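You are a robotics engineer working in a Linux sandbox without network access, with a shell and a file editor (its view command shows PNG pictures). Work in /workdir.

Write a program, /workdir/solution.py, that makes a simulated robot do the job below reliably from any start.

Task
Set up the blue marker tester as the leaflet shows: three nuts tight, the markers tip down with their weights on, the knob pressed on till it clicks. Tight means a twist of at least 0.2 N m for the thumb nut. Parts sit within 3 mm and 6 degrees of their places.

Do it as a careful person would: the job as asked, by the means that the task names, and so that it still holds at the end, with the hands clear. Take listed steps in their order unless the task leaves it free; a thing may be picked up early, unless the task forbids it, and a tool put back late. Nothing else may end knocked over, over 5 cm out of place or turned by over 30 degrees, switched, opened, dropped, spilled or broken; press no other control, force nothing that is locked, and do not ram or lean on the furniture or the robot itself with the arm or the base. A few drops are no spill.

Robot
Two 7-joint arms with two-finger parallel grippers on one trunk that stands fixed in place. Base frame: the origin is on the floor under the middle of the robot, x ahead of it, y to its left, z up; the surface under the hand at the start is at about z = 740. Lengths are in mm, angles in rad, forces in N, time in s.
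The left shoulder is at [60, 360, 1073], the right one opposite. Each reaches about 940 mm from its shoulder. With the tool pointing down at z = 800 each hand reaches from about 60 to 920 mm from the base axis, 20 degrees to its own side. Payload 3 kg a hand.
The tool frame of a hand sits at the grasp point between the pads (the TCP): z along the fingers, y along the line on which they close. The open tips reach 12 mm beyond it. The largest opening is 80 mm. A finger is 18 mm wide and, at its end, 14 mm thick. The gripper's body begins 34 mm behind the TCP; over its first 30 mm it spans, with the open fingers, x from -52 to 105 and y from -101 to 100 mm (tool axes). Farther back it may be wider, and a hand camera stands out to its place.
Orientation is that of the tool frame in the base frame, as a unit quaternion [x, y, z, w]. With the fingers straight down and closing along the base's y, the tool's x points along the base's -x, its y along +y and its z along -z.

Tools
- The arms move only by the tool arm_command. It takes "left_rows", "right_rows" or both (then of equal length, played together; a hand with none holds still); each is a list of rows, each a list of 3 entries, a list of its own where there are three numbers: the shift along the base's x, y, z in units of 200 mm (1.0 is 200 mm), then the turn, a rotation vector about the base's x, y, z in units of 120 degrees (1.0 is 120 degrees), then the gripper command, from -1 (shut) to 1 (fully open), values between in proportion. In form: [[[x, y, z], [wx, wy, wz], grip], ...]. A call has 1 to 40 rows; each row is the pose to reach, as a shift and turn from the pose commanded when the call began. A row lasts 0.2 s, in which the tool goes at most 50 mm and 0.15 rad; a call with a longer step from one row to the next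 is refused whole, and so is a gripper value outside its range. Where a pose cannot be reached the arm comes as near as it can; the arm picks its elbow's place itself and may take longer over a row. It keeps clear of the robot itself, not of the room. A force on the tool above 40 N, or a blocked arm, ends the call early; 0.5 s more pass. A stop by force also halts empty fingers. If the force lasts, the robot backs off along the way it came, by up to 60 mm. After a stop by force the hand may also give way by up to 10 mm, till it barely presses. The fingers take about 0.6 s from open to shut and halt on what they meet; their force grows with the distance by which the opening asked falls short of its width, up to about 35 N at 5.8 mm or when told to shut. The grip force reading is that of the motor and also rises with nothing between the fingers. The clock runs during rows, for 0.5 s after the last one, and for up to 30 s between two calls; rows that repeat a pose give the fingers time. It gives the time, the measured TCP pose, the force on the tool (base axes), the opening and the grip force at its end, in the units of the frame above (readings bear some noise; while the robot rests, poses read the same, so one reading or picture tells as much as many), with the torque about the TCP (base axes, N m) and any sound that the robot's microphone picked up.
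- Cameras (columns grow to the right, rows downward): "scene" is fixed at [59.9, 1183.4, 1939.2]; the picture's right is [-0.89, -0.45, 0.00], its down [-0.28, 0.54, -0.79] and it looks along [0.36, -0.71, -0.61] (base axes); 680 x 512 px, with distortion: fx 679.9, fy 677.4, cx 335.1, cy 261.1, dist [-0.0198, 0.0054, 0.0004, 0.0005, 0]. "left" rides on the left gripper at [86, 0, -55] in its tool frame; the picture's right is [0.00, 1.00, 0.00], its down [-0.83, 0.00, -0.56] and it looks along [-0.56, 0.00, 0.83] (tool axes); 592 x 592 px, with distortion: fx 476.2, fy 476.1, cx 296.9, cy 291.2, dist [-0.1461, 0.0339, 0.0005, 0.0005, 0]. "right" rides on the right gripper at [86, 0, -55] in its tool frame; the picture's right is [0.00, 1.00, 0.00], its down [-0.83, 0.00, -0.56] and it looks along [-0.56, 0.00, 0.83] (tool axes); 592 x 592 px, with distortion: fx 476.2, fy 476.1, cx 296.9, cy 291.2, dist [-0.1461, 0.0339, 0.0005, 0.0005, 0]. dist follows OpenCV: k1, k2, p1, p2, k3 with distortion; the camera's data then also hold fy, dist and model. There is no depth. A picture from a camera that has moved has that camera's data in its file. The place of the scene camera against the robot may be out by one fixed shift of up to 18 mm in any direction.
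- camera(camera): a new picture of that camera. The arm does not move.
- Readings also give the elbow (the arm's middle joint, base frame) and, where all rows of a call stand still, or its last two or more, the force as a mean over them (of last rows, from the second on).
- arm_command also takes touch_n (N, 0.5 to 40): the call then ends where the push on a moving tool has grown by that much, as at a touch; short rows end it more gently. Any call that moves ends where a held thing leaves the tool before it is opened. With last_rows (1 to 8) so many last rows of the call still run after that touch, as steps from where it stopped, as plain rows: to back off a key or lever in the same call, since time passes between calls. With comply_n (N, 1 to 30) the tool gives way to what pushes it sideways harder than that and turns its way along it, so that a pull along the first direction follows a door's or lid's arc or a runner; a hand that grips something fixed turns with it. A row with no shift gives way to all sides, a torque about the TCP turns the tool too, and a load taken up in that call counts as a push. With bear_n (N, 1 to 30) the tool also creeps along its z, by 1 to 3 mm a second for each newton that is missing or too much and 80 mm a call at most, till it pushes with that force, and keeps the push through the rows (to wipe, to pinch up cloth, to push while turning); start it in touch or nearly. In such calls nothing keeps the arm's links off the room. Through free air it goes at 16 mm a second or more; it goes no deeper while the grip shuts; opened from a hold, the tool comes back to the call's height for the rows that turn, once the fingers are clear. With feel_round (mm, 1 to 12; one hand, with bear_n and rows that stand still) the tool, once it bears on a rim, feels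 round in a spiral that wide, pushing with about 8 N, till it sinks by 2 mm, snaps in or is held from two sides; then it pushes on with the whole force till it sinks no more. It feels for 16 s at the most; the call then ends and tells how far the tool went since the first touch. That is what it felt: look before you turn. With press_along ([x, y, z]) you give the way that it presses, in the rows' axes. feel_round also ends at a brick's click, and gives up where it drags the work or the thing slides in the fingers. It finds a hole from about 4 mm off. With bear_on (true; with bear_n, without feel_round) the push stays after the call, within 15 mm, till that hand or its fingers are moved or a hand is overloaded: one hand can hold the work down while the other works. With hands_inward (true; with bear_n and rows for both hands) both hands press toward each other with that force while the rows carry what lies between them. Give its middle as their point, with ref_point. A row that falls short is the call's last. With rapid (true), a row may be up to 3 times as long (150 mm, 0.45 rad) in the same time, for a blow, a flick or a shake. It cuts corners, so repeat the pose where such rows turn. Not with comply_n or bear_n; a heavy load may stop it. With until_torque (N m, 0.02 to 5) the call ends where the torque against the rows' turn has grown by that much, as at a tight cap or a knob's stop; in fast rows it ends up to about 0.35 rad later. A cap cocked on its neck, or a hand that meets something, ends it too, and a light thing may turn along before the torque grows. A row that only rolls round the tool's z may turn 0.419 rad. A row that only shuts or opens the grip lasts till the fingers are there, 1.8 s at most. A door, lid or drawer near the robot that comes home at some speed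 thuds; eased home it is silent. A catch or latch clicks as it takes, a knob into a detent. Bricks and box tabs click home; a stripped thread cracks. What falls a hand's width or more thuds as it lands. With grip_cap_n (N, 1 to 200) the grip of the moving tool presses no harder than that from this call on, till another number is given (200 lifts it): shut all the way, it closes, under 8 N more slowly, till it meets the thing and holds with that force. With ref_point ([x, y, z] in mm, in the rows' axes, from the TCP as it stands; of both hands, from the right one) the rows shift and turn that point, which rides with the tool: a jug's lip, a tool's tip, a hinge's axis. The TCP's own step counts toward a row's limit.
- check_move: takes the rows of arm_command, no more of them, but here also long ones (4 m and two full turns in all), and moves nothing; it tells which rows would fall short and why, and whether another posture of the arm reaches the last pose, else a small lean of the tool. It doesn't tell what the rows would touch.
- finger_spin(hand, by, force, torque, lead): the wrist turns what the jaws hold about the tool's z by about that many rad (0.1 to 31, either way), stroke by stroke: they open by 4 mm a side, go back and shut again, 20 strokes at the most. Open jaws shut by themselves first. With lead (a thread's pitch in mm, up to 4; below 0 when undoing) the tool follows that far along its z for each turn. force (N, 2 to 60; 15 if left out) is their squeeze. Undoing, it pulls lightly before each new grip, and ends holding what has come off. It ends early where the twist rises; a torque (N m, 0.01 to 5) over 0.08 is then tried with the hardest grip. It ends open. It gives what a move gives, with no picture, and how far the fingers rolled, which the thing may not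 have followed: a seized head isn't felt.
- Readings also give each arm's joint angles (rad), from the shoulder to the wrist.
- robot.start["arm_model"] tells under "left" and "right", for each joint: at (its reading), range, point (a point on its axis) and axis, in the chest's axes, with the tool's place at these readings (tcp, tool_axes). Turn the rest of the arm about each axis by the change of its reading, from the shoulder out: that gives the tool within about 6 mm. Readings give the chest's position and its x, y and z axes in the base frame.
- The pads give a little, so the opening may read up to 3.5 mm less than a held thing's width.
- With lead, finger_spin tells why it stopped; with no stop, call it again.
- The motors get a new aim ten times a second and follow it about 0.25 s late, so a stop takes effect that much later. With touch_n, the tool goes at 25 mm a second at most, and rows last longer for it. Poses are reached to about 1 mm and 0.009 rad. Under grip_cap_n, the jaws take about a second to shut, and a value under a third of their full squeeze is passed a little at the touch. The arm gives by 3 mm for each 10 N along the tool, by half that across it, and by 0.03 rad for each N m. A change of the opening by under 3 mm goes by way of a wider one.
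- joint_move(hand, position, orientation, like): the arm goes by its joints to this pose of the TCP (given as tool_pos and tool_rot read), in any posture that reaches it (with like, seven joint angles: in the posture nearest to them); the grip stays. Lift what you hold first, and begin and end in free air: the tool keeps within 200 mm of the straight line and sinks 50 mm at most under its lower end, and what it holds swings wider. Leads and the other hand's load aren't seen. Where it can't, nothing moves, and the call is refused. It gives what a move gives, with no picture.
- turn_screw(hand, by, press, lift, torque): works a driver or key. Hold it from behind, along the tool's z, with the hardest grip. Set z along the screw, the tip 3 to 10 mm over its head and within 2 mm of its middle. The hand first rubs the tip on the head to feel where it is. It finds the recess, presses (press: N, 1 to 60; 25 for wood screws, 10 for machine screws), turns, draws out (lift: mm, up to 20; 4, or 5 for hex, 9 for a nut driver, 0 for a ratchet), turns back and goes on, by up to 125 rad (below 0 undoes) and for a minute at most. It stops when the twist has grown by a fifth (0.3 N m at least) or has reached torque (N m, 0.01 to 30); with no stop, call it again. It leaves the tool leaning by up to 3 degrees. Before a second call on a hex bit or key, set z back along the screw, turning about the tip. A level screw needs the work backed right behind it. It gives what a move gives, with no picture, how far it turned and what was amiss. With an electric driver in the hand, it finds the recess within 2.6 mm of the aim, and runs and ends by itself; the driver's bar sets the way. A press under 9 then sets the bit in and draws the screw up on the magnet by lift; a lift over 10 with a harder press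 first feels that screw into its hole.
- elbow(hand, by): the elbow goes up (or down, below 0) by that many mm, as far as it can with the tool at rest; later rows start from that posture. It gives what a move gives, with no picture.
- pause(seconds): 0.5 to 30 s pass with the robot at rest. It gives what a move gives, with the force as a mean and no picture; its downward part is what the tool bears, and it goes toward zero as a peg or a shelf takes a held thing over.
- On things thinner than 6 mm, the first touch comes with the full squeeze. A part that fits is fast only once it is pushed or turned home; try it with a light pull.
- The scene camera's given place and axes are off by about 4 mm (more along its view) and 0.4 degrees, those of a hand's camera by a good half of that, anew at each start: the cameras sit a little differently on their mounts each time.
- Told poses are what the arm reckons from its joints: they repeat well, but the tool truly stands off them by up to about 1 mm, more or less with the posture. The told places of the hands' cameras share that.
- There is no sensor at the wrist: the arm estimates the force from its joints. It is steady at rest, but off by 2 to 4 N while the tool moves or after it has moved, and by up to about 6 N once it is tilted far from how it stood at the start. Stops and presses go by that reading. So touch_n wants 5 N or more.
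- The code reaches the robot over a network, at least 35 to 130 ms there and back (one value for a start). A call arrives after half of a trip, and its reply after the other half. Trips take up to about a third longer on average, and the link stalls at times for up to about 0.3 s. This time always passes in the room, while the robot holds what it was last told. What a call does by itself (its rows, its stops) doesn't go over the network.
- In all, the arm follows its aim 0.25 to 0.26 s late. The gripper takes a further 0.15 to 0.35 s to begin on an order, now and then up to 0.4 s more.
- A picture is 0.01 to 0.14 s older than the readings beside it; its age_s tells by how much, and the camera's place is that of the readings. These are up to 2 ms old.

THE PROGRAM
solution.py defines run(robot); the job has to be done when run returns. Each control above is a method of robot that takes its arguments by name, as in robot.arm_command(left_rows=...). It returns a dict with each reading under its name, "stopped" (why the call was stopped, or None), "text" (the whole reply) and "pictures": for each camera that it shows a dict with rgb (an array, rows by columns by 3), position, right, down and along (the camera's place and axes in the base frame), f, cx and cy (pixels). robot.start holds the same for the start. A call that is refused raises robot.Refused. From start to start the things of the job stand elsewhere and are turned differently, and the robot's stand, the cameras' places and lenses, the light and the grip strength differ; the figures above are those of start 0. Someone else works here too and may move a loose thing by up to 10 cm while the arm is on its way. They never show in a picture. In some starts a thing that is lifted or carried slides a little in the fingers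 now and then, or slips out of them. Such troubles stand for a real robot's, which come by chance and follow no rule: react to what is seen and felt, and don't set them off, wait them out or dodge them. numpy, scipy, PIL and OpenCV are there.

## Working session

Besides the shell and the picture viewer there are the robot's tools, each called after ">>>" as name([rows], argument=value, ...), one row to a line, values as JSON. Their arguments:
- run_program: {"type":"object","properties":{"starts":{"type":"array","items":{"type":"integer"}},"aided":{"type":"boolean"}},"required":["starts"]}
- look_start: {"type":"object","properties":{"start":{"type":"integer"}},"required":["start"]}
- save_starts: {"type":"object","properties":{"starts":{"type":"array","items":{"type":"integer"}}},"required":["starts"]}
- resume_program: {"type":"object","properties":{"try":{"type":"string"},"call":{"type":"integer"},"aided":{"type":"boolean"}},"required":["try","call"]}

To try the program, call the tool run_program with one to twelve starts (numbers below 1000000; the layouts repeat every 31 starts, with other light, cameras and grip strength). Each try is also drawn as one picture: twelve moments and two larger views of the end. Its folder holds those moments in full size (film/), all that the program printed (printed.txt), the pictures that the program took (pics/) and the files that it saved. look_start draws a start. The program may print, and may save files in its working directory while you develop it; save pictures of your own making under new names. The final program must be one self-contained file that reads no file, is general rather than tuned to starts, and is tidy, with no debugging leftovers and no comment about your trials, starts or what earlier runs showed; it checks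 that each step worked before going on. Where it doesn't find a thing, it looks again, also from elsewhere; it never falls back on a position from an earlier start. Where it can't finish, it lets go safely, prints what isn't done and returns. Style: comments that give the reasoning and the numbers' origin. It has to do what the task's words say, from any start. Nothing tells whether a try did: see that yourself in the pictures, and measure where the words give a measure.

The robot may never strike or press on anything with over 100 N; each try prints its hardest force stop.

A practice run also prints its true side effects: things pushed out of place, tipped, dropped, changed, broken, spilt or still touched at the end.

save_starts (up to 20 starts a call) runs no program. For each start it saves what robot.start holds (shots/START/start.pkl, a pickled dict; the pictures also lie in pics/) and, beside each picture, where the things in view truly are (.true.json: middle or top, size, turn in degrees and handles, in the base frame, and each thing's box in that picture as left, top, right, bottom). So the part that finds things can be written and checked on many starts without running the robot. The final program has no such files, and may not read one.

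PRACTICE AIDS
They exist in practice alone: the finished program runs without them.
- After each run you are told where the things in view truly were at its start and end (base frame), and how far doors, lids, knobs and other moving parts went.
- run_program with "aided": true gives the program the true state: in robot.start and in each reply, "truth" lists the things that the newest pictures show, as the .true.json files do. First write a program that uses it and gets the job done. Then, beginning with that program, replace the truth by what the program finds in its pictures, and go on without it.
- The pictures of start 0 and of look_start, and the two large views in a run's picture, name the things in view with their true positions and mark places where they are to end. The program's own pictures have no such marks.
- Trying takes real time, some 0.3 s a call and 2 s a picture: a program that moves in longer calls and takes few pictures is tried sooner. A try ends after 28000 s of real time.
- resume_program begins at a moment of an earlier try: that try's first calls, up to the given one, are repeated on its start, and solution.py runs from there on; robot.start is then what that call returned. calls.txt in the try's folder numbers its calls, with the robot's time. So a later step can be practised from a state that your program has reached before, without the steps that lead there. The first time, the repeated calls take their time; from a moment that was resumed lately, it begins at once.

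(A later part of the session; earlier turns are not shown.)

```bash
cd /workdir; cat src/s3_kit.py src/s4_world.py src/s5_search.py
```

```text
# ---------------------------------------------------------------- the kit

# All sizes are in mm, measured on the kit with the hand cameras. A part's origin is its middle, and
# its z points up once it is fitted.
TABLE = 740.0


@dataclass(eq=False)
class Kind:
    name: str
    shape: Shape
    count: int = 1
    tone: str = 'grey'
    width: float = 0       # across the place where it is gripped
    zone: tuple = (0, 0)   # the heights between which it can be gripped
    lean: float = 20       # degrees by which the hand may lean while it is fitted
    turned: bool = True    # the same from all sides
    two_ended: bool = False

    def bottom(self):
        return self.shape.skin(4)[:, 2].min()

    def top(self):
        return self.shape.skin(4)[:, 2].max()

    def size(self):
        return np.linalg.norm(self.shape.skin(4), axis=1).max()


def pin(radius, low, high, x=0, y=0, chamfer=0):
    top = [(radius, high - chamfer), (radius - chamfer, high)] if chamfer else [(radius, high)]
    return Lathe([(0, low), (radius, low), *top, (0, high)], at=(x, y, 0))


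def hole(radius, low, high, x=0, y=0):
    return Lathe([(0, low), (radius, low), (radius, high), (0, high)], at=(x, y, 0), cut=True)


# Places on the tester, from the middle of its top; x points away from the robot, y to the left.
SPINDLE, SHAFT = (0, 0), (-58, -82)
STUDS = (42, 88), (42, -88)
GUIDES = (42, 40), (42, 0), (42, -40)
SPINDLE_TOP, SHAFT_TOP, STUD_TOP = 40, 10, 90
TESTER = Kind('tester', Shape(
    Box((-79, -109, -40), (79, 109, 0)), pin(4, 0, SPINDLE_TOP, chamfer=1), pin(3, 0, SHAFT_TOP, *SHAFT),
    *(pin(4, 0, STUD_TOP, *stud, chamfer=1) for stud in STUDS),
    *(Box((80, y - 13, -40), (98, y + 13, -36)) for y in (-65, 65)),
    *(pin(5, -36, -32, 90, y) for y in (-65, 65)), step=4), tone='blue', turned=False)

# The parts board with its pegs and the marker rack, from the middle of its top.
PILLAR_PEGS = [(50, y) for y in (-46, 0, 46)]
RACK_HOLES = [(100, y) for y in (-46, 0, 46)]
BOARD = Kind('board', Shape(
    Box((-125, -70, -10), (125, 70, 0)), Box((82, -70, 0), (118, 70, 48)),
    *(pin(radius, 0, 6, x, y) for x, radius in ((-100, 3.5), (-50, 7), (0, 7), (50, 3.5)) for y in (-46, 0, 46)),
    *(hole(9.5, 8, 48, *at) for at in RACK_HOLES), step=4), turned=False)

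KNOB = Kind('knob', Shape(Lathe([(3, -9), (12.6, -9), (12.6, -6.3), (10.7, -5), (10.9, 7.5), (9.4, 9), (0, 9)])),
            tone='red', width=22, zone=(-5, 8), lean=15)
RING = Kind('ring', Shape(Lathe([(4.5, -4.3), (5.2, -5), (13.75, -5), (13.75, 5), (5.2, 5), (4.5, 4.3)])),
            tone='brown', width=27.5, zone=(-5, 5), lean=15, two_ended=True)
DISC_FACE = -5.3
DISC = Kind('disc', Shape(Lathe([(4.5, -10), (66, -10), (66, DISC_FACE), (15.6, DISC_FACE), (15.6, 9.8), (5.2, 9.8),
                                 (4.5, 9)]), step=3), width=31.2, zone=(-4, 10))
NUT = Kind('nut', Shape(Lathe([(4.3, -7.5), (8, -7.5), (8, -3.5), (13.2, -3.5), (13.2, 7.5), (5.1, 7.5), (4.3, 6.7)])),
           count=3, tone='yellow', width=26.4, zone=(-3.5, 7.5), lean=15)
PILLAR = Kind('pillar', Shape(Lathe([(4.6, -35), (8.8, -35), (8.8, 35), (4.8, 35)])),
              count=2, width=17.8, zone=(-35, 35), lean=48, two_ended=True)
BAR = Kind('bar', Shape(Box((-18, -104, -5), (18, 104, 5)), *(hole(5.2, -5, 5, 0, y) for y in (-88, 88)),
                        *(hole(12, -5, 5, 0, y) for y in (-40, 0, 40)), step=3),
           width=36, zone=(-5, 5), lean=15, turned=False, two_ended=True)
BUSH = Kind('bush', Shape(Lathe([(8.4, -15), (11.2, -15), (11.2, 0.9), (13.9, 0.9), (13.9, 14.7), (10.1, 14.9), (8.4, 12.8)])),
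            count=3, width=27.8, zone=(1, 15), lean=25)
MARKER = Kind('marker', Shape(Lathe([(0, -66), (2, -62), (5, -52), (5.3, -45), (7.9, -38), (7.9, -9), (7.9, 32),
                                     (7.9, 65.5), (0, 65.5)])), count=3, width=15.8, zone=(-38, 65), lean=48)
WEIGHT = Kind('weight', Shape(Lathe([(0, 0), (9, 0), (9, -14), (13, -14), (13, 13), (12.05, 14), (0, 14)])),
              count=3, width=26, zone=(-14, 13), lean=25)
SMALL_KINDS = KNOB, RING, NUT, BUSH, WEIGHT
PITCH = 1.25  # of the M8 threads


@dataclass(eq=False)
class Step:
    title: str
    kind: Kind
    at: tuple          # where on the tester
    seat: float        # the height of the part's middle over the tester's top, once it is home
    mouth: float       # the height of the top of what it goes onto or into
    mate: Kind = TESTER
    colour: str = ''
    thing: object = None  # the part, once it is there
    done: bool = False
    failures: int = 0


def leaflet():
    """The leaflet's steps 2 to 10. It asks for the markers black, blue, red from the left."""
    hands, thirds = ('left', 'right'), ('left', 'middle', 'right')
    return [Step('the knob', KNOB, SHAFT, 9, SHAFT_TOP),
            Step('the thrust ring', RING, SPINDLE, 5, SPINDLE_TOP),
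            Step('the disc', DISC, SPINDLE, 20, SPINDLE_TOP),
            Step('the nut on the spindle', NUT, SPINDLE, 37.5, SPINDLE_TOP),
            *(Step(f'the {name} pillar', PILLAR, at, 35, STUD_TOP) for name, at in zip(hands, STUDS)),
            Step('the bar', BAR, GUIDES[1], 75, STUD_TOP),
            *(Step(f'the {name} nut', NUT, at, 87.5, STUD_TOP) for name, at in zip(hands, STUDS)),
            *(Step(f'the {name} bush', BUSH, at, 79, 80, BAR) for name, at in zip(thirds, GUIDES)),
            *(Step(f'the {colour} marker', MARKER, at, 82, 94, BUSH, colour) for colour, at in zip(('black', 'blue', 'red'), GUIDES)),
            *(Step(f'the {name} weight', WEIGHT, at, 148, 148, MARKER) for name, at in zip(thirds, GUIDES))]


# ---------------------------------------------------------------- the hand

# The hand camera's place on the hand, from the robot's description.
NOMINAL_MOUNT = Pose([86, 0, -55], np.array([[0, 1, 0], unit([-0.8277, 0, -0.5613]), unit([-0.5613, 0, 0.8277])]).T)


def finger_hulls(opening):
    """Corner points round each finger, in the tool frame."""
    sections = (9.2, 0, 14, 10), (9.2, 0, 15, -8), (11, 2, 28, -24), (13, 2, 30, -38)
    return [np.array([(x, side * (opening / 2 + y), z) for half, inner, outer, z in sections
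                      for x in (-half, half) for y in (inner, outer)]) for side in (1, -1)]


class FingerLines:
    """The edges of the finger tips that the hand's own camera sees well."""
    cut = False

    def __init__(self, opening):
        self.lines = [np.array(ends) * [1, side, 1] + [0, side * opening / 2, 0] for side in (1, -1) for ends in (
            [(9.12, 0.5, 9.16), (9.12, 8, 9.16)], [(9.12, 9.07, -4.6), (9.12, 9.07, 8.4)],
            [(9.12, 13.88, -4), (9.12, 13.88, 8.4)], [(-8.9, 1, -5.5), (-8.9, 7, -5.5)],
            [(-7, 8.28, -5.6), (7, 8.28, -5.6)])]

    def holds(self, points):
        return np.zeros(points.shape[:-1], bool)

    def edges(self, eye, step):
        return np.concatenate([line(start, end, step) for start, end in self.lines])


def true_mount(pictures, opening):
    """Each camera sits a few mm off its nominal place, too much for these fits. Where the fingers
    show in its pictures tells by how much."""
    views = [View(picture, NOMINAL_MOUNT) for picture in pictures]
    fingers = Shape(FingerLines(opening), step=1.0)
    starts = [Pose(shift) for shift in itertools.product(np.arange(-7.5, 8, 2.5), repeat=3)]
    rough = max((fit(fingers, start, views[:1], [3, 3, 3, 0.2, 0.02, 0.2], (8, 5, 3)) for start in starts),
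                key=lambda found: found[1])[0]
    pose, score = fit(fingers, Pose(rough.p), views, [3, 3, 3, 0.2, 0.02, 0.2])
    return pose.inverse() @ NOMINAL_MOUNT, score


# ---------------------------------------------------------------- the map

# The table is mapped in cells of 2 mm, as far as the arms reach.
CELL, CORNER = 2.0, np.array([200.0, -800.0])
CELLS = np.stack(np.meshgrid(np.arange(CORNER[0], 1200, CELL), np.arange(CORNER[1], 800, CELL), indexing='ij'), -1)


def cell_of(points):
    at = (np.asarray(points)[..., :2] - CORNER) / CELL + 0.5
    return (np.clip(at[..., 0], 0, CELLS.shape[0] - 1).astype(int),
            np.clip(at[..., 1], 0, CELLS.shape[1] - 1).astype(int))


def raised(xy, z):
    return np.concatenate([xy, np.broadcast_to(z, xy.shape[:-1])[..., None]], -1)


@dataclass(eq=False)
class Thing:
    kind: Kind
    pose: Pose
    worth: float = 99  # how sure it is that this is one
    colour: str = ''
    fitted: bool = False
    views: tuple = ()  # pictures that show it as it lies now

    def skin(self, step=1.5):
        return self.pose(self.kind.shape.skin(step))


class Relief:
    """The height of whatever stands on each cell."""
    SIGHT = np.r_[5:60:4, 60:260:8]

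    def __init__(self, ground, things=()):
        self.heights = ground.copy()
        for thing in things:
            points = thing.skin()
            np.maximum.at(self.heights, cell_of(points), points[:, 2].astype(np.float32))

    def at(self, points):
        return self.heights[cell_of(points)]

    def hides(self, points, eye):
        rays = points[..., None, :] + unit(eye - points)[..., None, :] * self.SIGHT[:, None]
        return np.any(self.at(rays) > rays[..., 2] + 4, axis=-1)


BARE_TABLE = np.full(CELLS.shape[:2], TABLE, np.float32)


def tone_map(views, tone, z):
    """Per cell: how many views show the point at height z, and in how many it has the tone."""
    seen, toned = np.zeros((2,) + BARE_TABLE.shape, np.float32)
    for view in views:
        uv = view.project(raised(CELLS, z))
        shown = view.pixel(view.usable, uv)
        seen += shown
        toned += shown & view.pixel(view.tone(tone), uv)
    return seen, toned


def footprint_matches(kind, inside, outside, yaws, lying=False, count=6):
    """The places and yaws at which the kind's footprint covers most of inside and its fringe most of outside."""
    reach = int(kind.size / CELL) + 8
    found = []
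    for yaw in yaws:
        R = about_z(yaw) @ turn([0, np.pi / 2 * lying, 0])
        corners = (kind.shape.skin(4) @ R.T)[:, 1::-1] / CELL + reach
        body = cv2.fillConvexPoly(np.zeros((2 * reach + 1,) * 2, np.float32),
                                  cv2.convexHull(corners.round().astype(np.int32)), 1)
        fringe = grown(body, 5) - body
        match = cv2.filter2D(inside, -1, body / body.sum()) + cv2.filter2D(outside, -1, fringe / fringe.sum())
        best = np.unravel_index(np.argmax(match), match.shape)
        found.append((match[best], Pose([*CELLS[best], 0], R)))
    return [pose for _, pose in sorted(found, key=lambda entry: -entry[0])[:count]]


FLAT = [4, 4, 0, 0, 0, 3]    # doubts of a thing that lies flat at a known height
WIDE = 8, 6, 4, 3, 2, 1.5    # reaches, in pixels, of a fit from a rough place


def find_flat(kind, views, inside, outside, yaws, cover=None):
    """The best fit of a large thing that stands flat on the table, and its score."""
    rough = footprint_matches(kind, inside, outside, yaws)
    return max((fit(kind.shape, pose.at_height(TABLE - kind.bottom), views, FLAT, WIDE, cover) for pose in rough),
               key=lambda found: found[1])


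class Group:
    """Several things that are fitted as one, round the point centre."""

    def __init__(self, things, centre):
        self.members = [(thing.kind.shape, thing.pose.shifted(-centre)) for thing in things]

    def edges(self, pose, eye):
        return map(np.concatenate, zip(*(shape.edges(pose @ place, eye) for shape, place in self.members)))


def steady(views, things, cover):
    """Cameras point about 0.2 degrees off, which is 1.5 mm from the height of a survey. Each view is
    turned till the known things lie right in it, so that the views agree about the small parts."""
    for view in views:
        off = fit(Group(things, view.eye), Pose(view.eye), [view], [0.4, 0.4, 0.4, 0.2, 0.2, 0.2], (4, 3, 2, 1.5), cover)[0]
        view.camera = Pose(view.eye) @ off.inverse() @ view.camera


def blue_maps(views):
    seen, blue = tone_map(views, 'blue', TABLE - TESTER.bottom)
    share = blue / np.maximum(seen, 1)
    return share, 1 - share


def mat_maps(views):
    """The cells that are covered by something, and those where some view shows the bare mat."""
    seen, mat = tone_map(views, 'mat', TABLE + 8)
    bare = (mat > 0.2 * seen) & (mat > 0)
    return ((seen > 0) & ~bare).astype(np.float32), bare.astype(np.float32)


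def foreign_ground(covered, bare, known, tester):
    """Heights of all that isn't part of the job: large patches that hide the mat, and what wasn't seen."""
    on_mat = cv2.fillConvexPoly(np.zeros(bare.shape, np.uint8), cv2.convexHull(cv2.findNonZero(
        cv2.morphologyEx(bare.astype(np.uint8), cv2.MORPH_OPEN, disc_kernel(12)))), 1) > 0
    other = cv2.medianBlur((bare == 0).astype(np.uint8), 9).astype(bool) & ~grown(known.heights > TABLE, 2)
    # Parts are under 45 mm across, so a patch that holds a circle of 56 mm is something else.
    cores = cv2.erode(other.astype(np.uint8), disc_kernel(14))
    other = grown(cv2.morphologyEx(cores, cv2.MORPH_CLOSE, disc_kernel(20)), 15) > 0
    # Behind the tester stand leaflets, 270 mm high, which lean back by 26 degrees: they rise by
    # 2 mm for each mm from their front edge. The other kit's pens are 160 mm high.
    behind = other & (CELLS[..., 0] > tester.p[0] + 115)
    slope = np.minimum(np.cumsum(behind, axis=0) * CELL * 2.05 + 8, 270)
    tall = np.where(behind, slope, 160)
    beside = ~on_mat & (CELLS[..., 0] < tester.p[0] + 115) & (covered > 0) | (CELLS[..., 0] < 400)
    return (TABLE + np.where(other, np.where(beside, 40, tall), 0)).astype(np.float32)


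# ---------------------------------------------------------------- finding small parts

CHANCE = 0.33  # how well an edge of a wrong guess matches a cluttered picture


def sphere_of_axes(step=15):
    axes = []
    for tilt in np.radians(np.arange(0, 181, step)):
        for a in np.linspace(0, 2 * np.pi, max(1, round(360 / step * np.sin(tilt))), endpoint=False):
            axes.append([np.sin(tilt) * np.cos(a), np.sin(tilt) * np.sin(a), np.cos(tilt)])
    return np.array(axes)


AXES = sphere_of_axes()
# A long part stands or lies about level, and its heading has to be tried more finely.
LONG_AXES = np.array([UP, *(axis for axis in sphere_of_axes(4.5) if abs(axis[2]) < 0.1)])


def underside(kind, axes):
    """How far a turned part reaches below its middle when its axis points these ways."""
    r, h = kind.shape.bodies[0].outline.T
    up = np.asarray(axes)[..., 2:]
    return np.max(r * np.sqrt(np.maximum(1 - up ** 2, 0)) - h * up, axis=-1)


def explained(view, things, relief):
    """The pixels at which the edges of things that are already known lie."""
    mask = np.zeros(view.usable.shape, np.uint8)
    for thing in things:
        points, ways = thing.kind.shape.edges(thing.pose, view.eye)
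        shown = view.shows(points) & ~relief.hides(points, view.eye)
        ends = view.project(points[shown, None] + ways[shown, None] * thing.kind.shape.step * [[-0.6], [0.6]])
        cv2.polylines(mask, list(ends.round().astype(np.int32)), False, 1)
    return grown(mask > 0, 2.3)


def busy_spots(views, things, relief, zone, wanted):
    """Places in the zone round which the views agree on edges that no known thing accounts for."""
    floor = cv2.morphologyEx(relief.heights, cv2.MORPH_OPEN, disc_kernel(8))
    points = raised(CELLS[zone], floor[zone] + 12)
    total, count = np.zeros((2,) + zone.shape, np.float32)
    for view in views:
        strays = cv2.GaussianBlur(view.crests[0] ** 3 * ~explained(view, things, relief), (0, 0), 1.2)
        uv = view.project(points)
        shown = view.pixel(view.usable, uv)
        shown[shown] = ~relief.hides(points[shown], view.eye)
        total[zone] += shown * np.minimum(view.pixel(strays, uv), 0.3)
        count[zone] += shown
    kernel = disc_kernel(8).astype(np.float32)
    busy = cv2.GaussianBlur(cv2.filter2D(total, -1, kernel) / (cv2.filter2D(count, -1, kernel) + kernel.sum() / 2), (0, 0), 1.5)
    rows, cols = np.nonzero((busy == grown(busy, 6)) & (busy > 0.015) & zone)
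    peaks = CELLS[rows, cols][np.argsort(-busy[rows, cols])]
    # A long part gives several peaks, none of them at its middle.
    middles = [pose.p[:2] for kind in (PILLAR, MARKER) if kind in wanted for pose in
               footprint_matches(kind, busy * zone, 0 * busy, range(0, 180, 10), lying=True, count=18)]
    spots = []
    for xy in [*middles, *peaks]:
        spot = np.r_[xy, floor[cell_of(xy)] + 12]
        if np.mean(relief.at(spot + 12 * AXES) > spot[2]) < 0.4 and all(np.linalg.norm(spot - other) > 10 for other in spots):
            spots.append(spot)
    return spots[:len(wanted) + 14 + len(middles) // 3]


def best_views(views, centre, relief, count=5):
    """The nearest of the views that show a place well."""
    probes = centre + 9 * np.r_[np.eye(3), -np.eye(3)[:2]]
    worth = [np.mean(view.shows(probes) & ~relief.hides(probes, view.eye)) ** 2 / np.linalg.norm(view.eye - centre)
             for view in views]
    return [views[i] for i in np.argsort(worth)[::-1][:count] if worth[i] > 0.25 * max(worth)]


class Site:
    """What the views show round one place, made ready for trying parts on it."""

    def __init__(self, views, centre, things, relief, reach):
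        self.centre, self.relief = np.array(centre, float), relief
        self.views = [view.closer(self.centre, reach) for view in best_views(views, self.centre, relief)]
        near = [thing for thing in things if np.linalg.norm(thing.pose.p - centre) < thing.kind.size + reach + 50]
        self.taken = [explained(view, near, relief) for view in self.views]
        self.ridges = [self.ridge_stack(view, taken) for view, taken in zip(self.views, self.taken)]
        self.solid, self.props = cv2.erode(relief.heights, disc_kernel(1)), grown(relief.heights, 2)
        self.bearing = cv2.morphologyEx(self.props, cv2.MORPH_CLOSE, np.ones((13, 13), np.uint8))
        heights = relief.at(self.centre + 13 * AXES)
        self.floors = np.unique(np.round(np.percentile(heights[heights < heights.min() + 22], [5, 95])))

    @staticmethod
    def ridge_stack(view, taken):
        """Per edge direction and pixel: what an edge there adds to a guess."""
        clear, angle = view.crests
        stack = []
        for way in range(WAYS):
            fitting = clear * np.clip((np.cos(2 * (angle - way * np.pi / WAYS)) - 0.4) / 0.45, 0, 1)
            near = np.maximum(grown(fitting, 1), 0.7 * grown(fitting, 2.3)) - CHANCE
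            stack.append(np.where(taken, np.minimum(near, 0.1), near) * view.usable)
        return np.array(stack, np.float32)

    def tone_share(self, tone, pose=None, kind=None):
        """The share of a part's pixels (or of those round the centre) that have the tone."""
        points = self.centre + 6 * AXES if pose is None else pose(0.8 * kind.shape.skin(4))
        hits = [view.pixel(view.tone(tone), view.project(points))[view.shows(points) & ~self.relief.hides(points, view.eye)]
                for view in self.views]
        return np.concatenate(hits + [[False]]).mean()

    def guesses(self, kind, reach, count=6):
        """The best poses on a grid of places and axes, each resting on a floor that there is here."""
        axes = LONG_AXES if kind.size > 30 else AXES
        steps = np.arange(-reach, reach + 0.1, 1.5)
        shifts = np.array(list(itertools.product(steps, steps, self.floors - self.floors[0])))
        centres = raised(np.tile(self.centre[:2], (len(axes), 1)), self.floors[0] + underside(kind, axes))
        edges, counted = kind.shape.aspects
        scores = np.zeros((len(axes), len(shifts)), np.float32)
        for view, ridges in zip(self.views, self.ridges):
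            sight = unit(view.eye - centres)
            cosine = np.clip((sight * axes).sum(1), -1, 1)
            across = unit(sight - cosine[:, None] * axes)
            frames = np.stack([across, np.cross(axes, across), axes], 1)
            aspect = np.round(np.degrees(np.arccos(cosine)) / 10).astype(int)
            points, ways = edges[aspect, :, :3] @ frames + centres[:, None], edges[aspect, :, 3:] @ frames
            uv = view.project(points)
            way = way_index(view.normals(points, ways, uv))
            shown = counted[aspect] & ~self.relief.hides(points, view.eye)
            size = ridges.shape[1]
            at = way * size ** 2 + uv.round().astype(int) @ [1, size]
            moves = (view.project(self.centre + shifts) - view.project(self.centre)).round().astype(int) @ [1, size]
            for i in range(len(axes)):
                scores[i] += ridges.take(at[i, shown[i], None] + moves, mode='clip').sum(0)
        poses, best = [], scores.max(1)
        while len(poses) < count and best.max() > -np.inf:
            i = np.argmax(best)
            poses.append(Pose(centres[i] + shifts[np.argmax(scores[i])], swing(UP, axes[i])))
            best[axes @ axes[i] > np.cos(np.radians(25))] = -np.inf
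        return poses

    def merit(self, kind, pose):
        """By how many mm of edge per view a pose matches better than chance."""
        total = 0.0
        for view, taken in zip(self.views, self.taken):
            points, uv, normals = view.outline(kind.shape, pose, self.relief)
            if len(points):
                gap, clear = view.nearest_edges(uv, normals, 2)
                match = clear * np.exp(-(gap / 1.5) ** 2) - CHANCE
                total += np.where(view.pixel(taken, uv), np.minimum(match, 0.1), match).sum()
        return total * kind.shape.step / max(len(self.views), 1)

    def variants(self, kind, guess):
        """The fit of a guess, and the same standing or lying flat on the nearest floor if it comes near that."""
        pose = fit(kind.shape, guess, self.views, [2, 2, 0.7, 8, 8, 8], (3, 2, 2, 1.5), self.relief)[0]
        yield pose
        flat = 90 * round(pose.tilt / 90)
        if abs(pose.tilt - flat) < 24:
            axis = unit(pose.axis * ([1, 1, 0] if flat == 90 else UP))
            middles = self.floors + underside(kind, axis)
            pose = Pose(pose.p, swing(UP, axis)).at_height(middles[np.argmin(np.abs(middles - pose.p[2]))])
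            yield fit(kind.shape, pose, self.views, [2, 2, 0, 0, 0, 8], (4, 3, 2, 1.5), self.relief)[0]

    def worth(self, kind, pose):
        """The merit of a pose, less what speaks against it: being inside things, or resting on nothing."""
        points = pose(kind.shape.skin(4))
        sunk = np.mean(self.solid[cell_of(points)] > points[:, 2] + 3)
        if abs(pose.tilt - 90 * round(pose.tilt / 90)) > 0.1:
            propped = np.any(self.props[cell_of(points)] > np.maximum(points[:, 2], self.floors[0] + 5) - 3)
            doubt = 8 if propped else 25
        else:
            doubt = 0 if self.bearing[cell_of(pose.p)] > points[:, 2].min() - 3 else 50
        return self.merit(kind, pose) - 400 * sunk - doubt

    def identify(self, kind, reach, expected=None):
        """The best pose of a part of this kind here, and its worth, to which the right colour adds up to 40.
        A pose that points as the expected one does is favoured."""
        guesses = self.guesses(kind, reach) + [expected] * (expected is not None)
        found = [(self.worth(kind, pose), pose) for guess in guesses for pose in self.variants(kind, guess)]
        worth, pose = max(found, key=lambda entry: entry[0] + 25 * (
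            expected is not None and degrees_between(entry[1].axis, expected.axis) < 15))
        return worth + 80 * (min(self.tone_share(kind.tone, pose, kind), 0.7) - 0.2), pose


SURE, LIKELY = 55, 20  # worths at which a part is taken at once, and for want of a better one


def find_parts(views, known, ground, wanted, zone):
    """Looks for a part of each kind in the list. Those that are sure go first, since what they
    explain brings their neighbours out."""
    wanted, found, tried = list(wanted), [], {}
    while wanted:
        things = known + found
        relief = Relief(ground, things)
        offers = []
        for spot in busy_spots(views, things, relief, zone, wanted):
            key = tuple(spot), sum(np.linalg.norm(thing.pose.p - spot) < 55 for thing in found)
            if key not in tried:
                site = Site(views, spot, things, relief, 22 + max(kind.size for kind in wanted))
                tried[key] = [(*site.identify(kind, 12), kind) for kind in dict.fromkeys(wanted)
                              if site.views and site.tone_share(kind.tone) > 0.1]
            offers += tried[key]
        fresh = []
        for worth, pose, kind in sorted(offers, key=lambda offer: -offer[0]):
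            gaps = [np.linalg.norm(thing.pose.p - pose.p) for thing in found + fresh]
            if kind in wanted and min(gaps, default=99) > 17 and worth > (SURE if fresh else LIKELY):
                fresh.append(Thing(kind, pose, worth, views=tuple(views)))
                wanted.remove(kind)
        if not fresh:
            break
        found += fresh
    return found


def marker_colour(views, pose, relief):
    """By the band at the marker's upper end."""
    points = pose(np.outer(np.arange(38, 63, 3), UP))
    shares = {tone: np.concatenate([view.pixel(view.tone(tone), view.project(points))[
        view.shows(points) & ~relief.hides(points, view.eye)] for view in best_views(views, points[4], relief)] + [[False]]).mean()
        for tone in ('red', 'blue')}
    tone = max(shares, key=shares.get)
    return tone if shares[tone] > 0.5 else 'black'
```

```bash
cd /workdir; cat src/s6_plan.py src/s7_arm.py src/s8_scene.py
```

```text
# ---------------------------------------------------------------- where a hand can be

SIDES = {'left': 1, 'right': -1}
DOWN = np.diag([-1.0, 1.0, -1.0])  # the tool's axes with the fingers straight down
# From the arm's model: the wrist's centre lies 207 mm behind the grasp point and 88 mm toward the
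# shoulder. Upper arm and forearm together span 719 mm; 4 mm are kept in hand.
WRIST_BACK, WRIST_ASIDE, UPPER_ARM, FOREARM, SPAN = 207, 88, 327, 393, 715
RELEASE = 10  # mm by which the fingers open to let go
ROLL_FREEDOM = 138  # degrees to either side of the last joint's middle; it has 164

# The hand's bulk in the tool frame: palm, body, sensor box, camera with its stalk, wrist link and handle.
HAND = Shape(Box((-20, -102, -62), (20, 102, -35)), Box((-31, -102, -110), (31, 102, -62)),
             Box((-52, -17, -82), (-28, 17, -46)), Box((78, -15, -84), (112, 15, -53)),
             Box((30, -10, -105), (85, 10, -72)), pin(45, -200, -110), Box((-22, -90, -155), (22, -25, -115)))


@functools.cache
def fingers(shut, wide):
    """The room that the fingers sweep between two openings."""
    sections = (9, 0.5, 14, -8, 12), (10, 2, 21, -17, -8), (11, 2, 28, -35, -17)
    return Shape(*(Box((-x, min(ys), back), (x, max(ys), front)) for x, inner, outer, back, front in sections
                   for ys in np.outer([1, -1], [shut / 2 + inner, wide / 2 + outer])))


def shoulder(side):
    return np.array([60.0, 360.0 * SIDES[side], 1073.0])


def wrist_centres(side, ps, Rs):
    z = Rs[..., 2]
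    back = ps - WRIST_BACK * z
    toward = shoulder(side) - back
    return back, back + WRIST_ASIDE * unit(toward - (toward * z).sum(-1, keepdims=True) * z)


def stretch(side, ps, Rs):
    return np.linalg.norm(wrist_centres(side, ps, Rs)[1] - shoulder(side), axis=-1)


def lean_and_roll(side, ps, Rs):
    """Splits the tool's turn into its lean from straight down (a level rotation vector), its yaw, and that
    yaw less the one at which the last joint stands in the middle of its range."""
    z = Rs[..., 2]
    lean = unit(np.cross(-UP, z)) * np.arccos(np.clip(-z[..., 2:], -1, 1))
    level = turn(-lean) @ Rs @ DOWN
    out = ps - shoulder(side)
    middle = np.arctan2(out[..., 1], out[..., 0]) - SIDES[side] * np.pi / 4
    roll = (np.arctan2(level[..., 1, 0], level[..., 0, 0]) - middle + np.pi) % (2 * np.pi) - np.pi
    return lean, middle + roll, roll


BALL = 60 * sphere_of_axes(18)
BALL = BALL[BALL[:, 2] < 1]


def arm_points(side, ps, Rs):
    """Points on the underside of wrist and forearm. The arm picks its elbow itself, so only half of the
    elbow's possible rise is counted on. The forearm bulges toward the robot's middle."""
    back, wrist = wrist_centres(side, ps, Rs)
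    home = shoulder(side) - wrist
    span = np.linalg.norm(home, axis=-1, keepdims=True)
    rise = 0.5 * np.arccos(np.clip((FOREARM ** 2 + span ** 2 - UPPER_ARM ** 2) / (2 * FOREARM * span), -1, 1))
    forearm = unit(unit(home) + UP * np.tan(rise))
    inward = unit(np.cross(UP, home)) * SIDES[side]
    centres = np.stack([back - 12 * Rs[..., 2], wrist, wrist + 70 * inward, wrist + 70 * inward + 80 * forearm,
                        wrist + 90 * forearm, wrist + 180 * forearm], 1)
    return (centres[:, :, None] + BALL).reshape(len(ps), -1, 3)


def posture_prices(side, ps, Rs, rise):
    """What speaks against each of these tool poses; infinite where the arm can't be there or rise from there."""
    lean, _, roll = lean_and_roll(side, ps, Rs)
    lean, roll = np.degrees(np.linalg.norm(lean, axis=1)), np.degrees(np.abs(roll))
    span = np.maximum(stretch(side, ps, Rs), stretch(side, ps + rise * UP, Rs))
    price = (lean / 22) ** 2 + (roll / 110) ** 4 + (np.maximum(span - 700, 0) / 15) ** 2 + 6 * np.abs(Rs[:, 2, 1])
    return np.where((span < SPAN) & (roll < ROLL_FREEDOM) & (lean < 56), price, np.inf)


class Room:
    """The relief, grown sideways by about 1, 3, 6 and 12 mm, to tell how freely a hand can be somewhere."""
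    PRICES = np.array([np.inf, 9, 3, 1, 0])  # for clearing none, one ... all of them

    def __init__(self, relief):
        self.layers = np.stack([grown(relief.heights, radius) for radius in (0, 1, 2.5, 5.5)], -1)

    def sinking(self, side, ps, Rs, shut, wide, load=None, every=1):
        """Per pose and layer: how deep the hand is in it. The finger tips keep 1.5 mm over what is below
        them, the rest 4 mm."""
        groups = [(fingers(shut, wide).skin(4.6), 1.5), (HAND.skin(12), 4)] + ([] if load is None else [(load, 0)])
        clouds = [(points[::every] @ Rs.transpose(0, 2, 1) + ps[:, None], gap) for points, gap in groups]
        clouds.append((arm_points(side, ps, Rs)[:, ::every], 4))
        return np.max([(self.layers[cell_of(cloud)] - cloud[..., 2:]).max(1) + gap for cloud, gap in clouds], axis=0)

    def cheapest(self, side, ps, Rs, prices, shut, wides, bound):
        """The best of some priced tool poses once the room is counted in, if it is under the bound: its
        price, the pose, and the opening that has room there."""
        best = bound, None, None
        for extra, wide in zip((0, 3), wides):
            able = np.flatnonzero(prices + extra < best[0])
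            if len(able):
                able = able[self.sinking(side, ps[able], Rs[able], shut, wide, every=17)[:, 0] <= 0]
            for batch in np.array_split(able[np.argsort(prices[able])], len(able) // 6 + 1):
                if not len(batch) or prices[batch[0]] + extra >= best[0]:
                    break
                sinking = self.sinking(side, ps[batch], Rs[batch], shut, wide)
                if np.abs(Rs[batch, 2, 1]).max() > 0.05:
                    above = ps[batch] + 18 * approach(Rs[batch])
                    sinking = np.maximum(sinking, self.sinking(side, above, Rs[batch], shut, wide))
                total = prices[batch] + extra + self.PRICES[(sinking <= 0).sum(1)]
                i = np.argmin(total)
                if total[i] < best[0]:
                    best = total[i], Pose(ps[batch[i]], Rs[batch[i]]), wide
        return best


def approach(Rs):
    """The steepest way out of a grasp that keeps the part between the open fingers."""
    closing = Rs[..., 1]
    return unit(UP - closing * closing[..., 2:])


def between(side, start, end, shares):
    """Tool poses on the way from start to end. The yaw goes round the way that the last joint can."""
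    leans, yaws, _ = lean_and_roll(side, np.array([start.p, end.p]), np.array([start.R, end.R]))
    weights = np.c_[1 - shares, shares]
    return weights @ [start.p, end.p], turn(weights @ leans) @ turn(np.outer(weights @ yaws, UP)) @ DOWN


def sweep(side, start, end):
    """The mm and the radians between two tool poses."""
    leans, yaws, _ = lean_and_roll(side, np.array([start.p, end.p]), np.array([start.R, end.R]))
    return np.linalg.norm(end.p - start.p), np.linalg.norm(leans[1] - leans[0]) + abs(yaws[1] - yaws[0])


def route(room, side, start, end, shut, wide, load):
    """The two corners of the lowest way up, across and down that keeps 14 mm above everything."""
    length, angle = sweep(side, start, end)
    shares = np.linspace(0, 1, int(max(length / 12, angle / 0.08)) + 2)
    lifts = np.maximum(room.sinking(side, *between(side, start, end, shares), shut, wide, load)[:, -1] + 14, 0)
    slopes = np.arange(-300, 301, 5.0)
    firsts = np.max(lifts - slopes[:, None] * shares, axis=1)
    i = np.argmin(firsts ** 2 + (firsts + slopes) ** 2)
    return start.shifted(firsts[i] * UP), end.shifted((firsts[i] + slopes[i]) * UP)


# ---------------------------------------------------------------- grasps

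@dataclass(eq=False)
class Grasp:
    tool: Pose    # in the part's frame
    pitch: float  # degrees between the fingers and the part's axis
    price: float


@functools.cache
def grasps(kind):
    """Ways to pinch a part across its axis, the surest first: those in which the pads cover much of it."""
    low, high = kind.zone
    axis = np.outer(np.arange(low + 0.25, high, 0.5), UP)
    across = Pose(R=about_z(90 * (kind is BAR)))
    skin = across.inverse()(kind.shape.skin(4))
    pitches = [0] + [sign * a for a in (3, 6, 10, 15, 20, 25, 31, 37, 42, 47, 55, 133, 140) for sign in (1, -1)]
    found = []
    for pitch in pitches:
        R = turn([0, np.radians(pitch), 0]) @ DOWN
        # The finger tips' corners are 12 mm beyond the grasp point and 9 mm beside it.
        tips = 12 * abs(R[2, 2]) + 9 * abs(R[2, 0]) + 1.8
        floor = DISC_FACE if kind is DISC else max(kind.bottom, high - 38)
        heights = floor + tips + np.array([0, 2.5, 5, 9, 13, 16.2, -4])
        # A part that lies on the table is gripped above its axis, so that the tips stay clear.
        asides = (0, -20, 20) if kind is BAR else (0, np.sign(pitch) * (17 - kind.width / 2))[:1 + (abs(pitch) > 28)]
        for height, aside in itertools.product(heights, asides):
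            tool = Pose([aside, 0, height], R)
            # The pads reach from -9 to 9 across the fingers and from -7.5 to 10 along them.
            x, _, z = tool.inverse()(axis + [aside * (kind is BAR), 0, 0]).T
            covered = 0.5 * np.count_nonzero((np.abs(x) < 8.5) & (z > -7.5) & (z < 10))
            inside = tool.inverse()(skin)
            if covered >= 4.5 and not (HAND.holds(inside - 4 * UP).any() or
                                       fingers(kind.width + 2, kind.width + 14).holds(inside - 1.5 * UP).any()):
                found.append(Grasp(across @ tool, pitch, 6 * (1 - min(covered / min(high - low, 15), 1)) ** 1.5
                                   + (pitch / 30) ** 2 * (abs(pitch) < 90) + abs(aside) / 10))
    return sorted(found, key=lambda grasp: grasp.price)


def yaws_about(pose, angles, tool):
    frames = pose.R @ turn(np.outer(np.radians(angles), UP))
    return frames @ tool.p + pose.p, frames @ tool.R


def round_about(kind, pose, tool):
    """The tool poses that hold a part this way, from all the sides from which it is alike."""
    return yaws_about(pose, np.arange(0, 360, 7.5 if kind.turned else 180), tool)


def ends_of(thing):
    """The poses that a thing can be taken to have: one that is alike at both ends has two."""
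    poses = [thing.pose] + [thing.pose @ Pose(R=DOWN)] * thing.kind.two_ended
    return [pose for pose in poses if not thing.kind.two_ended or pose.tilt < 115]


@dataclass
class Plan:
    price: float
    side: str
    grasp: Grasp
    pick: Pose
    opening: float
    place: Pose

    @property
    def source(self):
        return self.pick @ self.grasp.tool.inverse()

    @property
    def target(self):
        return self.place @ self.grasp.tool.inverse()


def plan_move(room, thing, rests, sides=tuple(SIDES), barred=()):
    """The best way to take a thing and set it down, or None. rests gives, for a grasp, groups of tool poses
    in which it may be set down, each with a price and the height from which it has to come."""
    kind, best, options = thing.kind, None, []
    for grasp, side, part in itertools.product(grasps(kind), sides, ends_of(thing)):
        ps, Rs = round_about(kind, part, grasp.tool)
        if Rs[:, 2, 2].min() > -0.55 or (side, grasp.pitch) in barred:
            continue
        picks = ps, Rs, posture_prices(side, ps, Rs, 60)
        for extra, ps, Rs, rise in rests(grasp) if np.isfinite(picks[2].min()) else ():
            places = ps, Rs, posture_prices(side, ps, Rs, rise)
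            options.append((grasp.price + extra + picks[2].min() + places[2].min(), extra, side, grasp, picks, places))
    for least, extra, side, grasp, picks, places in sorted(options, key=lambda option: option[0]):
        bound = best.price - 0.2 if best else 99
        if least >= bound:
            break
        bound -= grasp.price + extra
        picking, pick, opening = room.cheapest(side, *picks, kind.width, kind.width + np.array([14, 7]), bound - places[2].min())
        if pick:
            placing, place, _ = room.cheapest(side, *places, kind.width, [kind.width + RELEASE], bound - picking)
            if place:
                best = Plan(grasp.price + extra + picking + placing, side, grasp, pick, opening, place)
    return best


def seated_at(kind, goal, rise):
    """For plan_move: the part is to be fitted at the goal."""
    return lambda grasp: [(0, *round_about(kind, goal, grasp.tool), rise)] * (abs(grasp.pitch) <= kind.lean)


def on_table(kind, spots):
    """For plan_move: the part is to stand at one of the spots. Let go within 15 degrees of that, it rocks
    upright. One that is upside down is first laid on its side; a marker can only lie."""
    def rests(grasp):
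        lying = kind is MARKER or abs(grasp.pitch) > 90
        steep = abs(grasp.pitch) > 30 and kind.size < 30
        for slant, drop in itertools.product((0, 8, 15) if steep else (0,), (0, 3)):
            R = turn([0, -np.sign(grasp.pitch + 0.1) * np.radians(90 * lying + slant), 0])
            height = TABLE + drop + (underside(kind, R[:, 2]) if kind.turned else -kind.bottom)
            if (R @ grasp.tool.axis)[2] < -0.55 and (drop == 0 or abs(grasp.pitch) > 30):
                for price, spot, yaws in spots:
                    yield (price + slant / 4 + drop + 20 * (abs(grasp.pitch) > 90),
                           *yaws_about(Pose([*spot, height]), yaws, Pose(R=R) @ grasp.tool), 40)
    return rests


def free_spots(relief, kind, near, goal):
    """Bare places for a part, with a price and the yaws at which it fits there: the best one that both hands
    reach, and the best one for the hand that is nearer to the goal. What the hand must pass over is kept away."""
    clear, tall = (cv2.distanceTransform((relief.heights < TABLE + height).astype(np.uint8), cv2.DIST_L2, 5) * CELL
                   for height in (1, 39))
    cells = CELLS[::4, ::4].reshape(-1, 2)
    distances = np.array([np.linalg.norm(cells - shoulder(side)[:2], axis=-1) for side in SIDES])
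    nearer = np.argmin([np.linalg.norm(goal - shoulder(side)) for side in SIDES])
    long = kind in (BAR, MARKER)
    found = []
    for price, distance in (0, distances.max(0)), (1, distances[nearer]):
        able = cells[(distance < 740) & (distances.min(0) > 400) & (cells[:, 0] > 430)]
        choices = []
        for yaw in (0, 45, 90, 135) if long else (0,):
            along = about_z(yaw)[:2, int(kind is BAR)] * long
            spine = able[:, None] + np.linspace(-1, 1, 15)[:, None] * along * (kind.size - kind.width / 2)
            gap = clear[cell_of(spine)].min(1) - (kind.width / 2 if long else kind.size)
            worth = np.minimum(gap, 38) + 0.2 * np.minimum(tall[cell_of(able)], 130) - 0.02 * np.linalg.norm(able - near[:2], axis=1)
            i = np.argmax(worth - 99 * (gap < 6))
            choices.append((price + (64 - worth[i]) / 10 + 99 * (gap[i] < 6), able[i], np.arange(yaw, 360, 180 if long else 15)))
        found += sorted(choices, key=lambda choice: choice[0])[:2]
    return found


def plan_strokes(room, nut):
    """The hand that turns a nut best, its first pose, and the degrees that it can then turn clockwise."""
    best = 0, None, None, 0
    for side, pitch in itertools.product(SIDES, (0, 3, -3, 6, -6, 10, -10, 15, -15)):
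        R = turn([0, np.radians(pitch), 0]) @ DOWN
        ps, Rs = round_about(NUT, nut, Pose([0, 0, 7.8 + abs(pitch) / 8], R))
        roll = lean_and_roll(side, ps, Rs)[2]
        free = (np.abs(roll) < np.radians(116)) & (stretch(side, ps + 15 * UP, Rs) < SPAN)
        if free.any():
            free[free] = room.sinking(side, ps[free], Rs[free], NUT.width, NUT.width + RELEASE)[:, 2] <= 0
        for is_free, run in itertools.groupby(np.argsort(-roll), key=lambda i: free[i]):
            run = list(run)
            angle = 7.5 * (len(run) - 1)
            # Only a hand that stands straight on the nut may roll fast.
            worth = angle / (1 + 0.3 * abs(pitch)) * is_free
            if worth > best[0]:
                best = worth, side, Pose(ps[run[0]], Rs[run[0]]), angle
    return best[1:]


# ---------------------------------------------------------------- the arms

ROW_SHIFT, ROW_TURN = 45, 0.14  # mm and radians per row, a little under the robot's limits
ROW_ROLL = 0.4                  # the same for a row that only rolls about the fingers


class Trouble(Exception):
    """A move didn't go as planned; the scene has to be looked at again."""


class Hands:
    """The two arms and their latest readings."""

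    def __init__(self, robot):
        self.robot, self.readings = robot, robot.start
        self.arms = {side: Arm(self, side) for side in SIDES}

    def drive(self, paths, **options):
        """Plays rows of (pose, opening) for one arm or both. Gives the reason of a stop, or None."""
        origins = {arm: arm.pose for arm in paths}
        length = max(map(len, paths.values()))
        for first in range(0, length, 40):
            rows = {}
            for arm, path in paths.items():
                origin = origins[arm]
                piece = (path + path[-1:] * length)[first:min(first + 40, length)]
                rows[arm.side + '_rows'] = [[((pose.p - origin.p) / 200).tolist(),
                                             (turn_vector(pose.R @ origin.R.T) / np.radians(120)).tolist(),
                                             float(opening) / 40 - 1] for pose, opening in piece]
                origins[arm], arm.opening = piece[-1]
            self.readings = self.robot.arm_command(**rows, **options)
            if self.readings['stopped']:
                return self.readings['stopped']
        return None


class Arm:
    def __init__(self, hands, side):
        self.hands, self.side = hands, side
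        self.opening = self.width          # as last told
        self.mount, self.cast = None, None  # of its camera, once they are measured
        self.thing, self.held = None, None  # what it holds, and that thing's pose in the tool frame

    def reading(self, name):
        return self.hands.readings[f'{self.side}_{name}']

    @property
    def pose(self):
        return Pose(self.reading('tool_pos'), Rotation.from_quat(self.reading('tool_rot')).as_matrix())

    @property
    def width(self):
        return self.reading('grip_width')

    def leg(self, start, end, step=ROW_SHIFT, opening=None):
        """The rows of a straight move."""
        length, angle = sweep(self.side, start, end)
        count = int(max(length / step, angle / ROW_TURN)) + 1
        return [(Pose(p, R), self.opening if opening is None else opening)
                for p, R in zip(*between(self.side, start, end, np.arange(1, count + 1) / count))]

    def play(self, rows, **options):
        """Plays rows; only a stop that the options ask for is no trouble."""
        stop = self.hands.drive({self: rows}, **options)
        if self.thing and self.opening == 0 and not self.grips(self.thing.kind):
            name, self.thing = self.thing.kind.name, None
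            raise Trouble(f'the {name} slipped out of the {self.side} hand')
        if stop and not options:
            raise Trouble(f'the {self.side} arm was stopped: {stop}')
        return stop

    def grips(self, kind):
        """The pads give, so the opening reads up to 3.5 mm less than what they hold."""
        return kind.width - 4.5 < self.width < kind.width + 3

    def move(self, end, step=ROW_SHIFT, **options):
        return self.play(self.leg(self.pose, end, step), **options)

    def feel(self, end, force):
        """Moves slowly, and tells whether it met something on the way."""
        return bool(self.move(end, 5, touch_n=force))

    def set_fingers(self, opening):
        self.play([(self.pose, opening)])

    def travel(self, room, end, opening=None):
        """Up, across and down. The arm lags, so it rests for a row or two at each corner."""
        start = self.pose
        widths = sorted([self.width, self.width if opening is None else opening])
        load = self.held(self.thing.kind.shape.skin(4)) if self.thing else None
        first, second = route(room, self.side, start, end, *widths, load)
        up = self.leg(start, first) if first.p[2] > start.p[2] + 0.5 else []
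        across = self.leg(first, second, opening=opening)
        down = self.leg(second, end, opening=opening) if second.p[2] > end.p[2] + 0.5 else []
        self.play(up + up[-1:] + across + across[-1:] + across[-1:] * bool(down) + down + down[-1:])

    def picture(self):
        return self.hands.robot.camera(camera=self.side)['pictures'][self.side], self.pose, self.width

    def view(self, picture, tool, width):
        return View(picture, tool @ self.mount, self.cast, [tool(hull) for hull in finger_hulls(width)])

    def look(self):
        return self.view(*self.picture())


def looking_from(side, eye, yaw, pitch):
    """The tool pose that puts the camera at eye, or as near to it as the arm reaches."""
    R = about_z(yaw) @ turn([0, np.radians(pitch), 0]) @ DOWN
    pose = Pose(eye - R @ NOMINAL_MOUNT.p, R)
    while stretch(side, pose.p, pose.R) > 705:
        pose = pose.shifted(5 * unit(shoulder(side) - pose.p) * [1, 1, 0])
    return pose


# ---------------------------------------------------------------- the scene

# The survey: where the left and the right camera go, from the tester's middle, and the hands' yaw and
# pitch. From 400 mm over the mat each place is seen twice or more; the last two stops look straight
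# down into the gap behind the tester.
SURVEY = (((-270, 400), (-270, 20), 0, 18), ((-270, 200), (-270, -200), 0, 18),
          ((-90, 170), (-70, -220), 0, 15), ((-70, 400), (-90, 20), 0, 15),
          ((110, 380), (110, 20), 180, 34), ((110, 170), (110, -190), 180, 34))
SEEN = 0.27  # share of its edges from which a thing counts as seen where it was expected


class Scene:
    """What is known about the things on the table."""

    def __init__(self):
        self.things, self.ground, self.tester = [], None, None

    def relief(self, *gone):
        return Relief(self.ground, self.without(*gone))

    def room(self, *gone):
        return Room(self.relief(*gone))

    def without(self, *gone):
        return [thing for thing in self.things if thing not in gone]

    def loose(self, *kinds):
        return [thing for thing in self.things if thing.kind in kinds and not thing.fitted]

    def missing(self, *kinds):
        return [kind for kind in kinds for _ in range(kind.count - sum(thing.kind is kind for thing in self.things))]

    def goal(self, step):
        return self.tester.pose @ Pose([*step.at, step.seat])

    def site(self, views, thing, reach=12):
        return Site(views, thing.pose.p, self.without(thing), self.relief(thing), thing.kind.size + reach + 10)

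    def take_stock(self, views):
        """Finds all that is loose anew: the large things by their footprints, then the small ones."""
        before = self.loose(PILLAR, MARKER)
        if not self.tester:
            self.tester = Thing(TESTER, find_flat(TESTER, views, *blue_maps(views), range(-45, 45, 5))[0], fitted=True)
        self.things = [self.tester] + [thing for thing in self.without(self.tester) if thing.fitted]
        covered, bare = mat_maps(views)
        large = [self.tester]
        for kind in self.missing(BOARD, DISC, BAR):
            known = Relief(BARE_TABLE, self.things)
            free = known.heights == TABLE
            yaws = {BOARD: range(-180, 180, 4), DISC: [0], BAR: range(0, 180, 4)}[kind]
            pose, score = find_flat(kind, views, covered * free, np.maximum(bare, 0.7 * ~free).astype(np.float32), yaws, known)
            if score > SEEN:
                large.append(Thing(kind, pose, views=tuple(views)))
                self.things.append(large[-1])
        known = Relief(BARE_TABLE, self.things)
        steady(views, large, known)
        for thing in large[1:]:
            thing.pose = fit(thing.kind.shape, thing.pose, views, FLAT, cover=known)[0]
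        if self.ground is None:
            self.ground = foreign_ground(covered, bare, known, self.tester.pose)
        self.find_racked(views, before)
        self.things += find_parts(views, self.things, self.ground, self.missing(*SMALL_KINDS, PILLAR, MARKER),
                                  ~grown(self.ground > TABLE, 5))
        for marker in self.loose(MARKER):
            marker.colour = marker_colour(views, marker.pose, self.relief(marker))

    def find_racked(self, views, before):
        """Pillars and markers are looked for first on the board, and where they were last put."""
        places = [(thing.kind, thing.pose) for thing in before]
        for board in self.loose(BOARD):
            places += [(PILLAR, board.pose @ Pose([*at, 35])) for at in PILLAR_PEGS]
            places += [(MARKER, board.pose @ Pose([*at, 70])) for at in RACK_HOLES]
        relief = self.relief()
        fits = [(kind, *fit(kind.shape, pose, best_views(views, pose.p, relief), [2, 2, 0, 2, 2, 4], WIDE, relief))
                for kind, pose in places]
        for kind, pose, score in sorted(fits, key=lambda entry: -entry[2]):
            if score > SEEN and self.missing(kind) and all(np.linalg.norm(pose.p - other.pose.p) > 14 for other in self.loose(kind)):
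                self.things.append(Thing(kind, pose, 100 * score, views=tuple(views)))

    def find_again(self, thing, view):
        """Where a close view shows a thing that is about to be taken, or None if it isn't there."""
        kind = thing.kind
        if kind.size > 30:
            pose, score = fit(kind.shape, thing.pose, [view.closer(thing.pose.p, kind.size + 25, 2.2)],
                              [3, 3, 0, *[2 * (kind.turned and kind is not DISC and thing.pose.tilt < 20)] * 2, 3],
                              (12, 8, 6, 4, 3, 2, 1.5), self.relief(thing))
            return pose if score > SEEN else None
        site = self.site([view], thing)
        if not site.views:
            return None
        worth, pose = site.identify(kind, 9, thing.pose)
        return pose if worth > LIKELY else None
```

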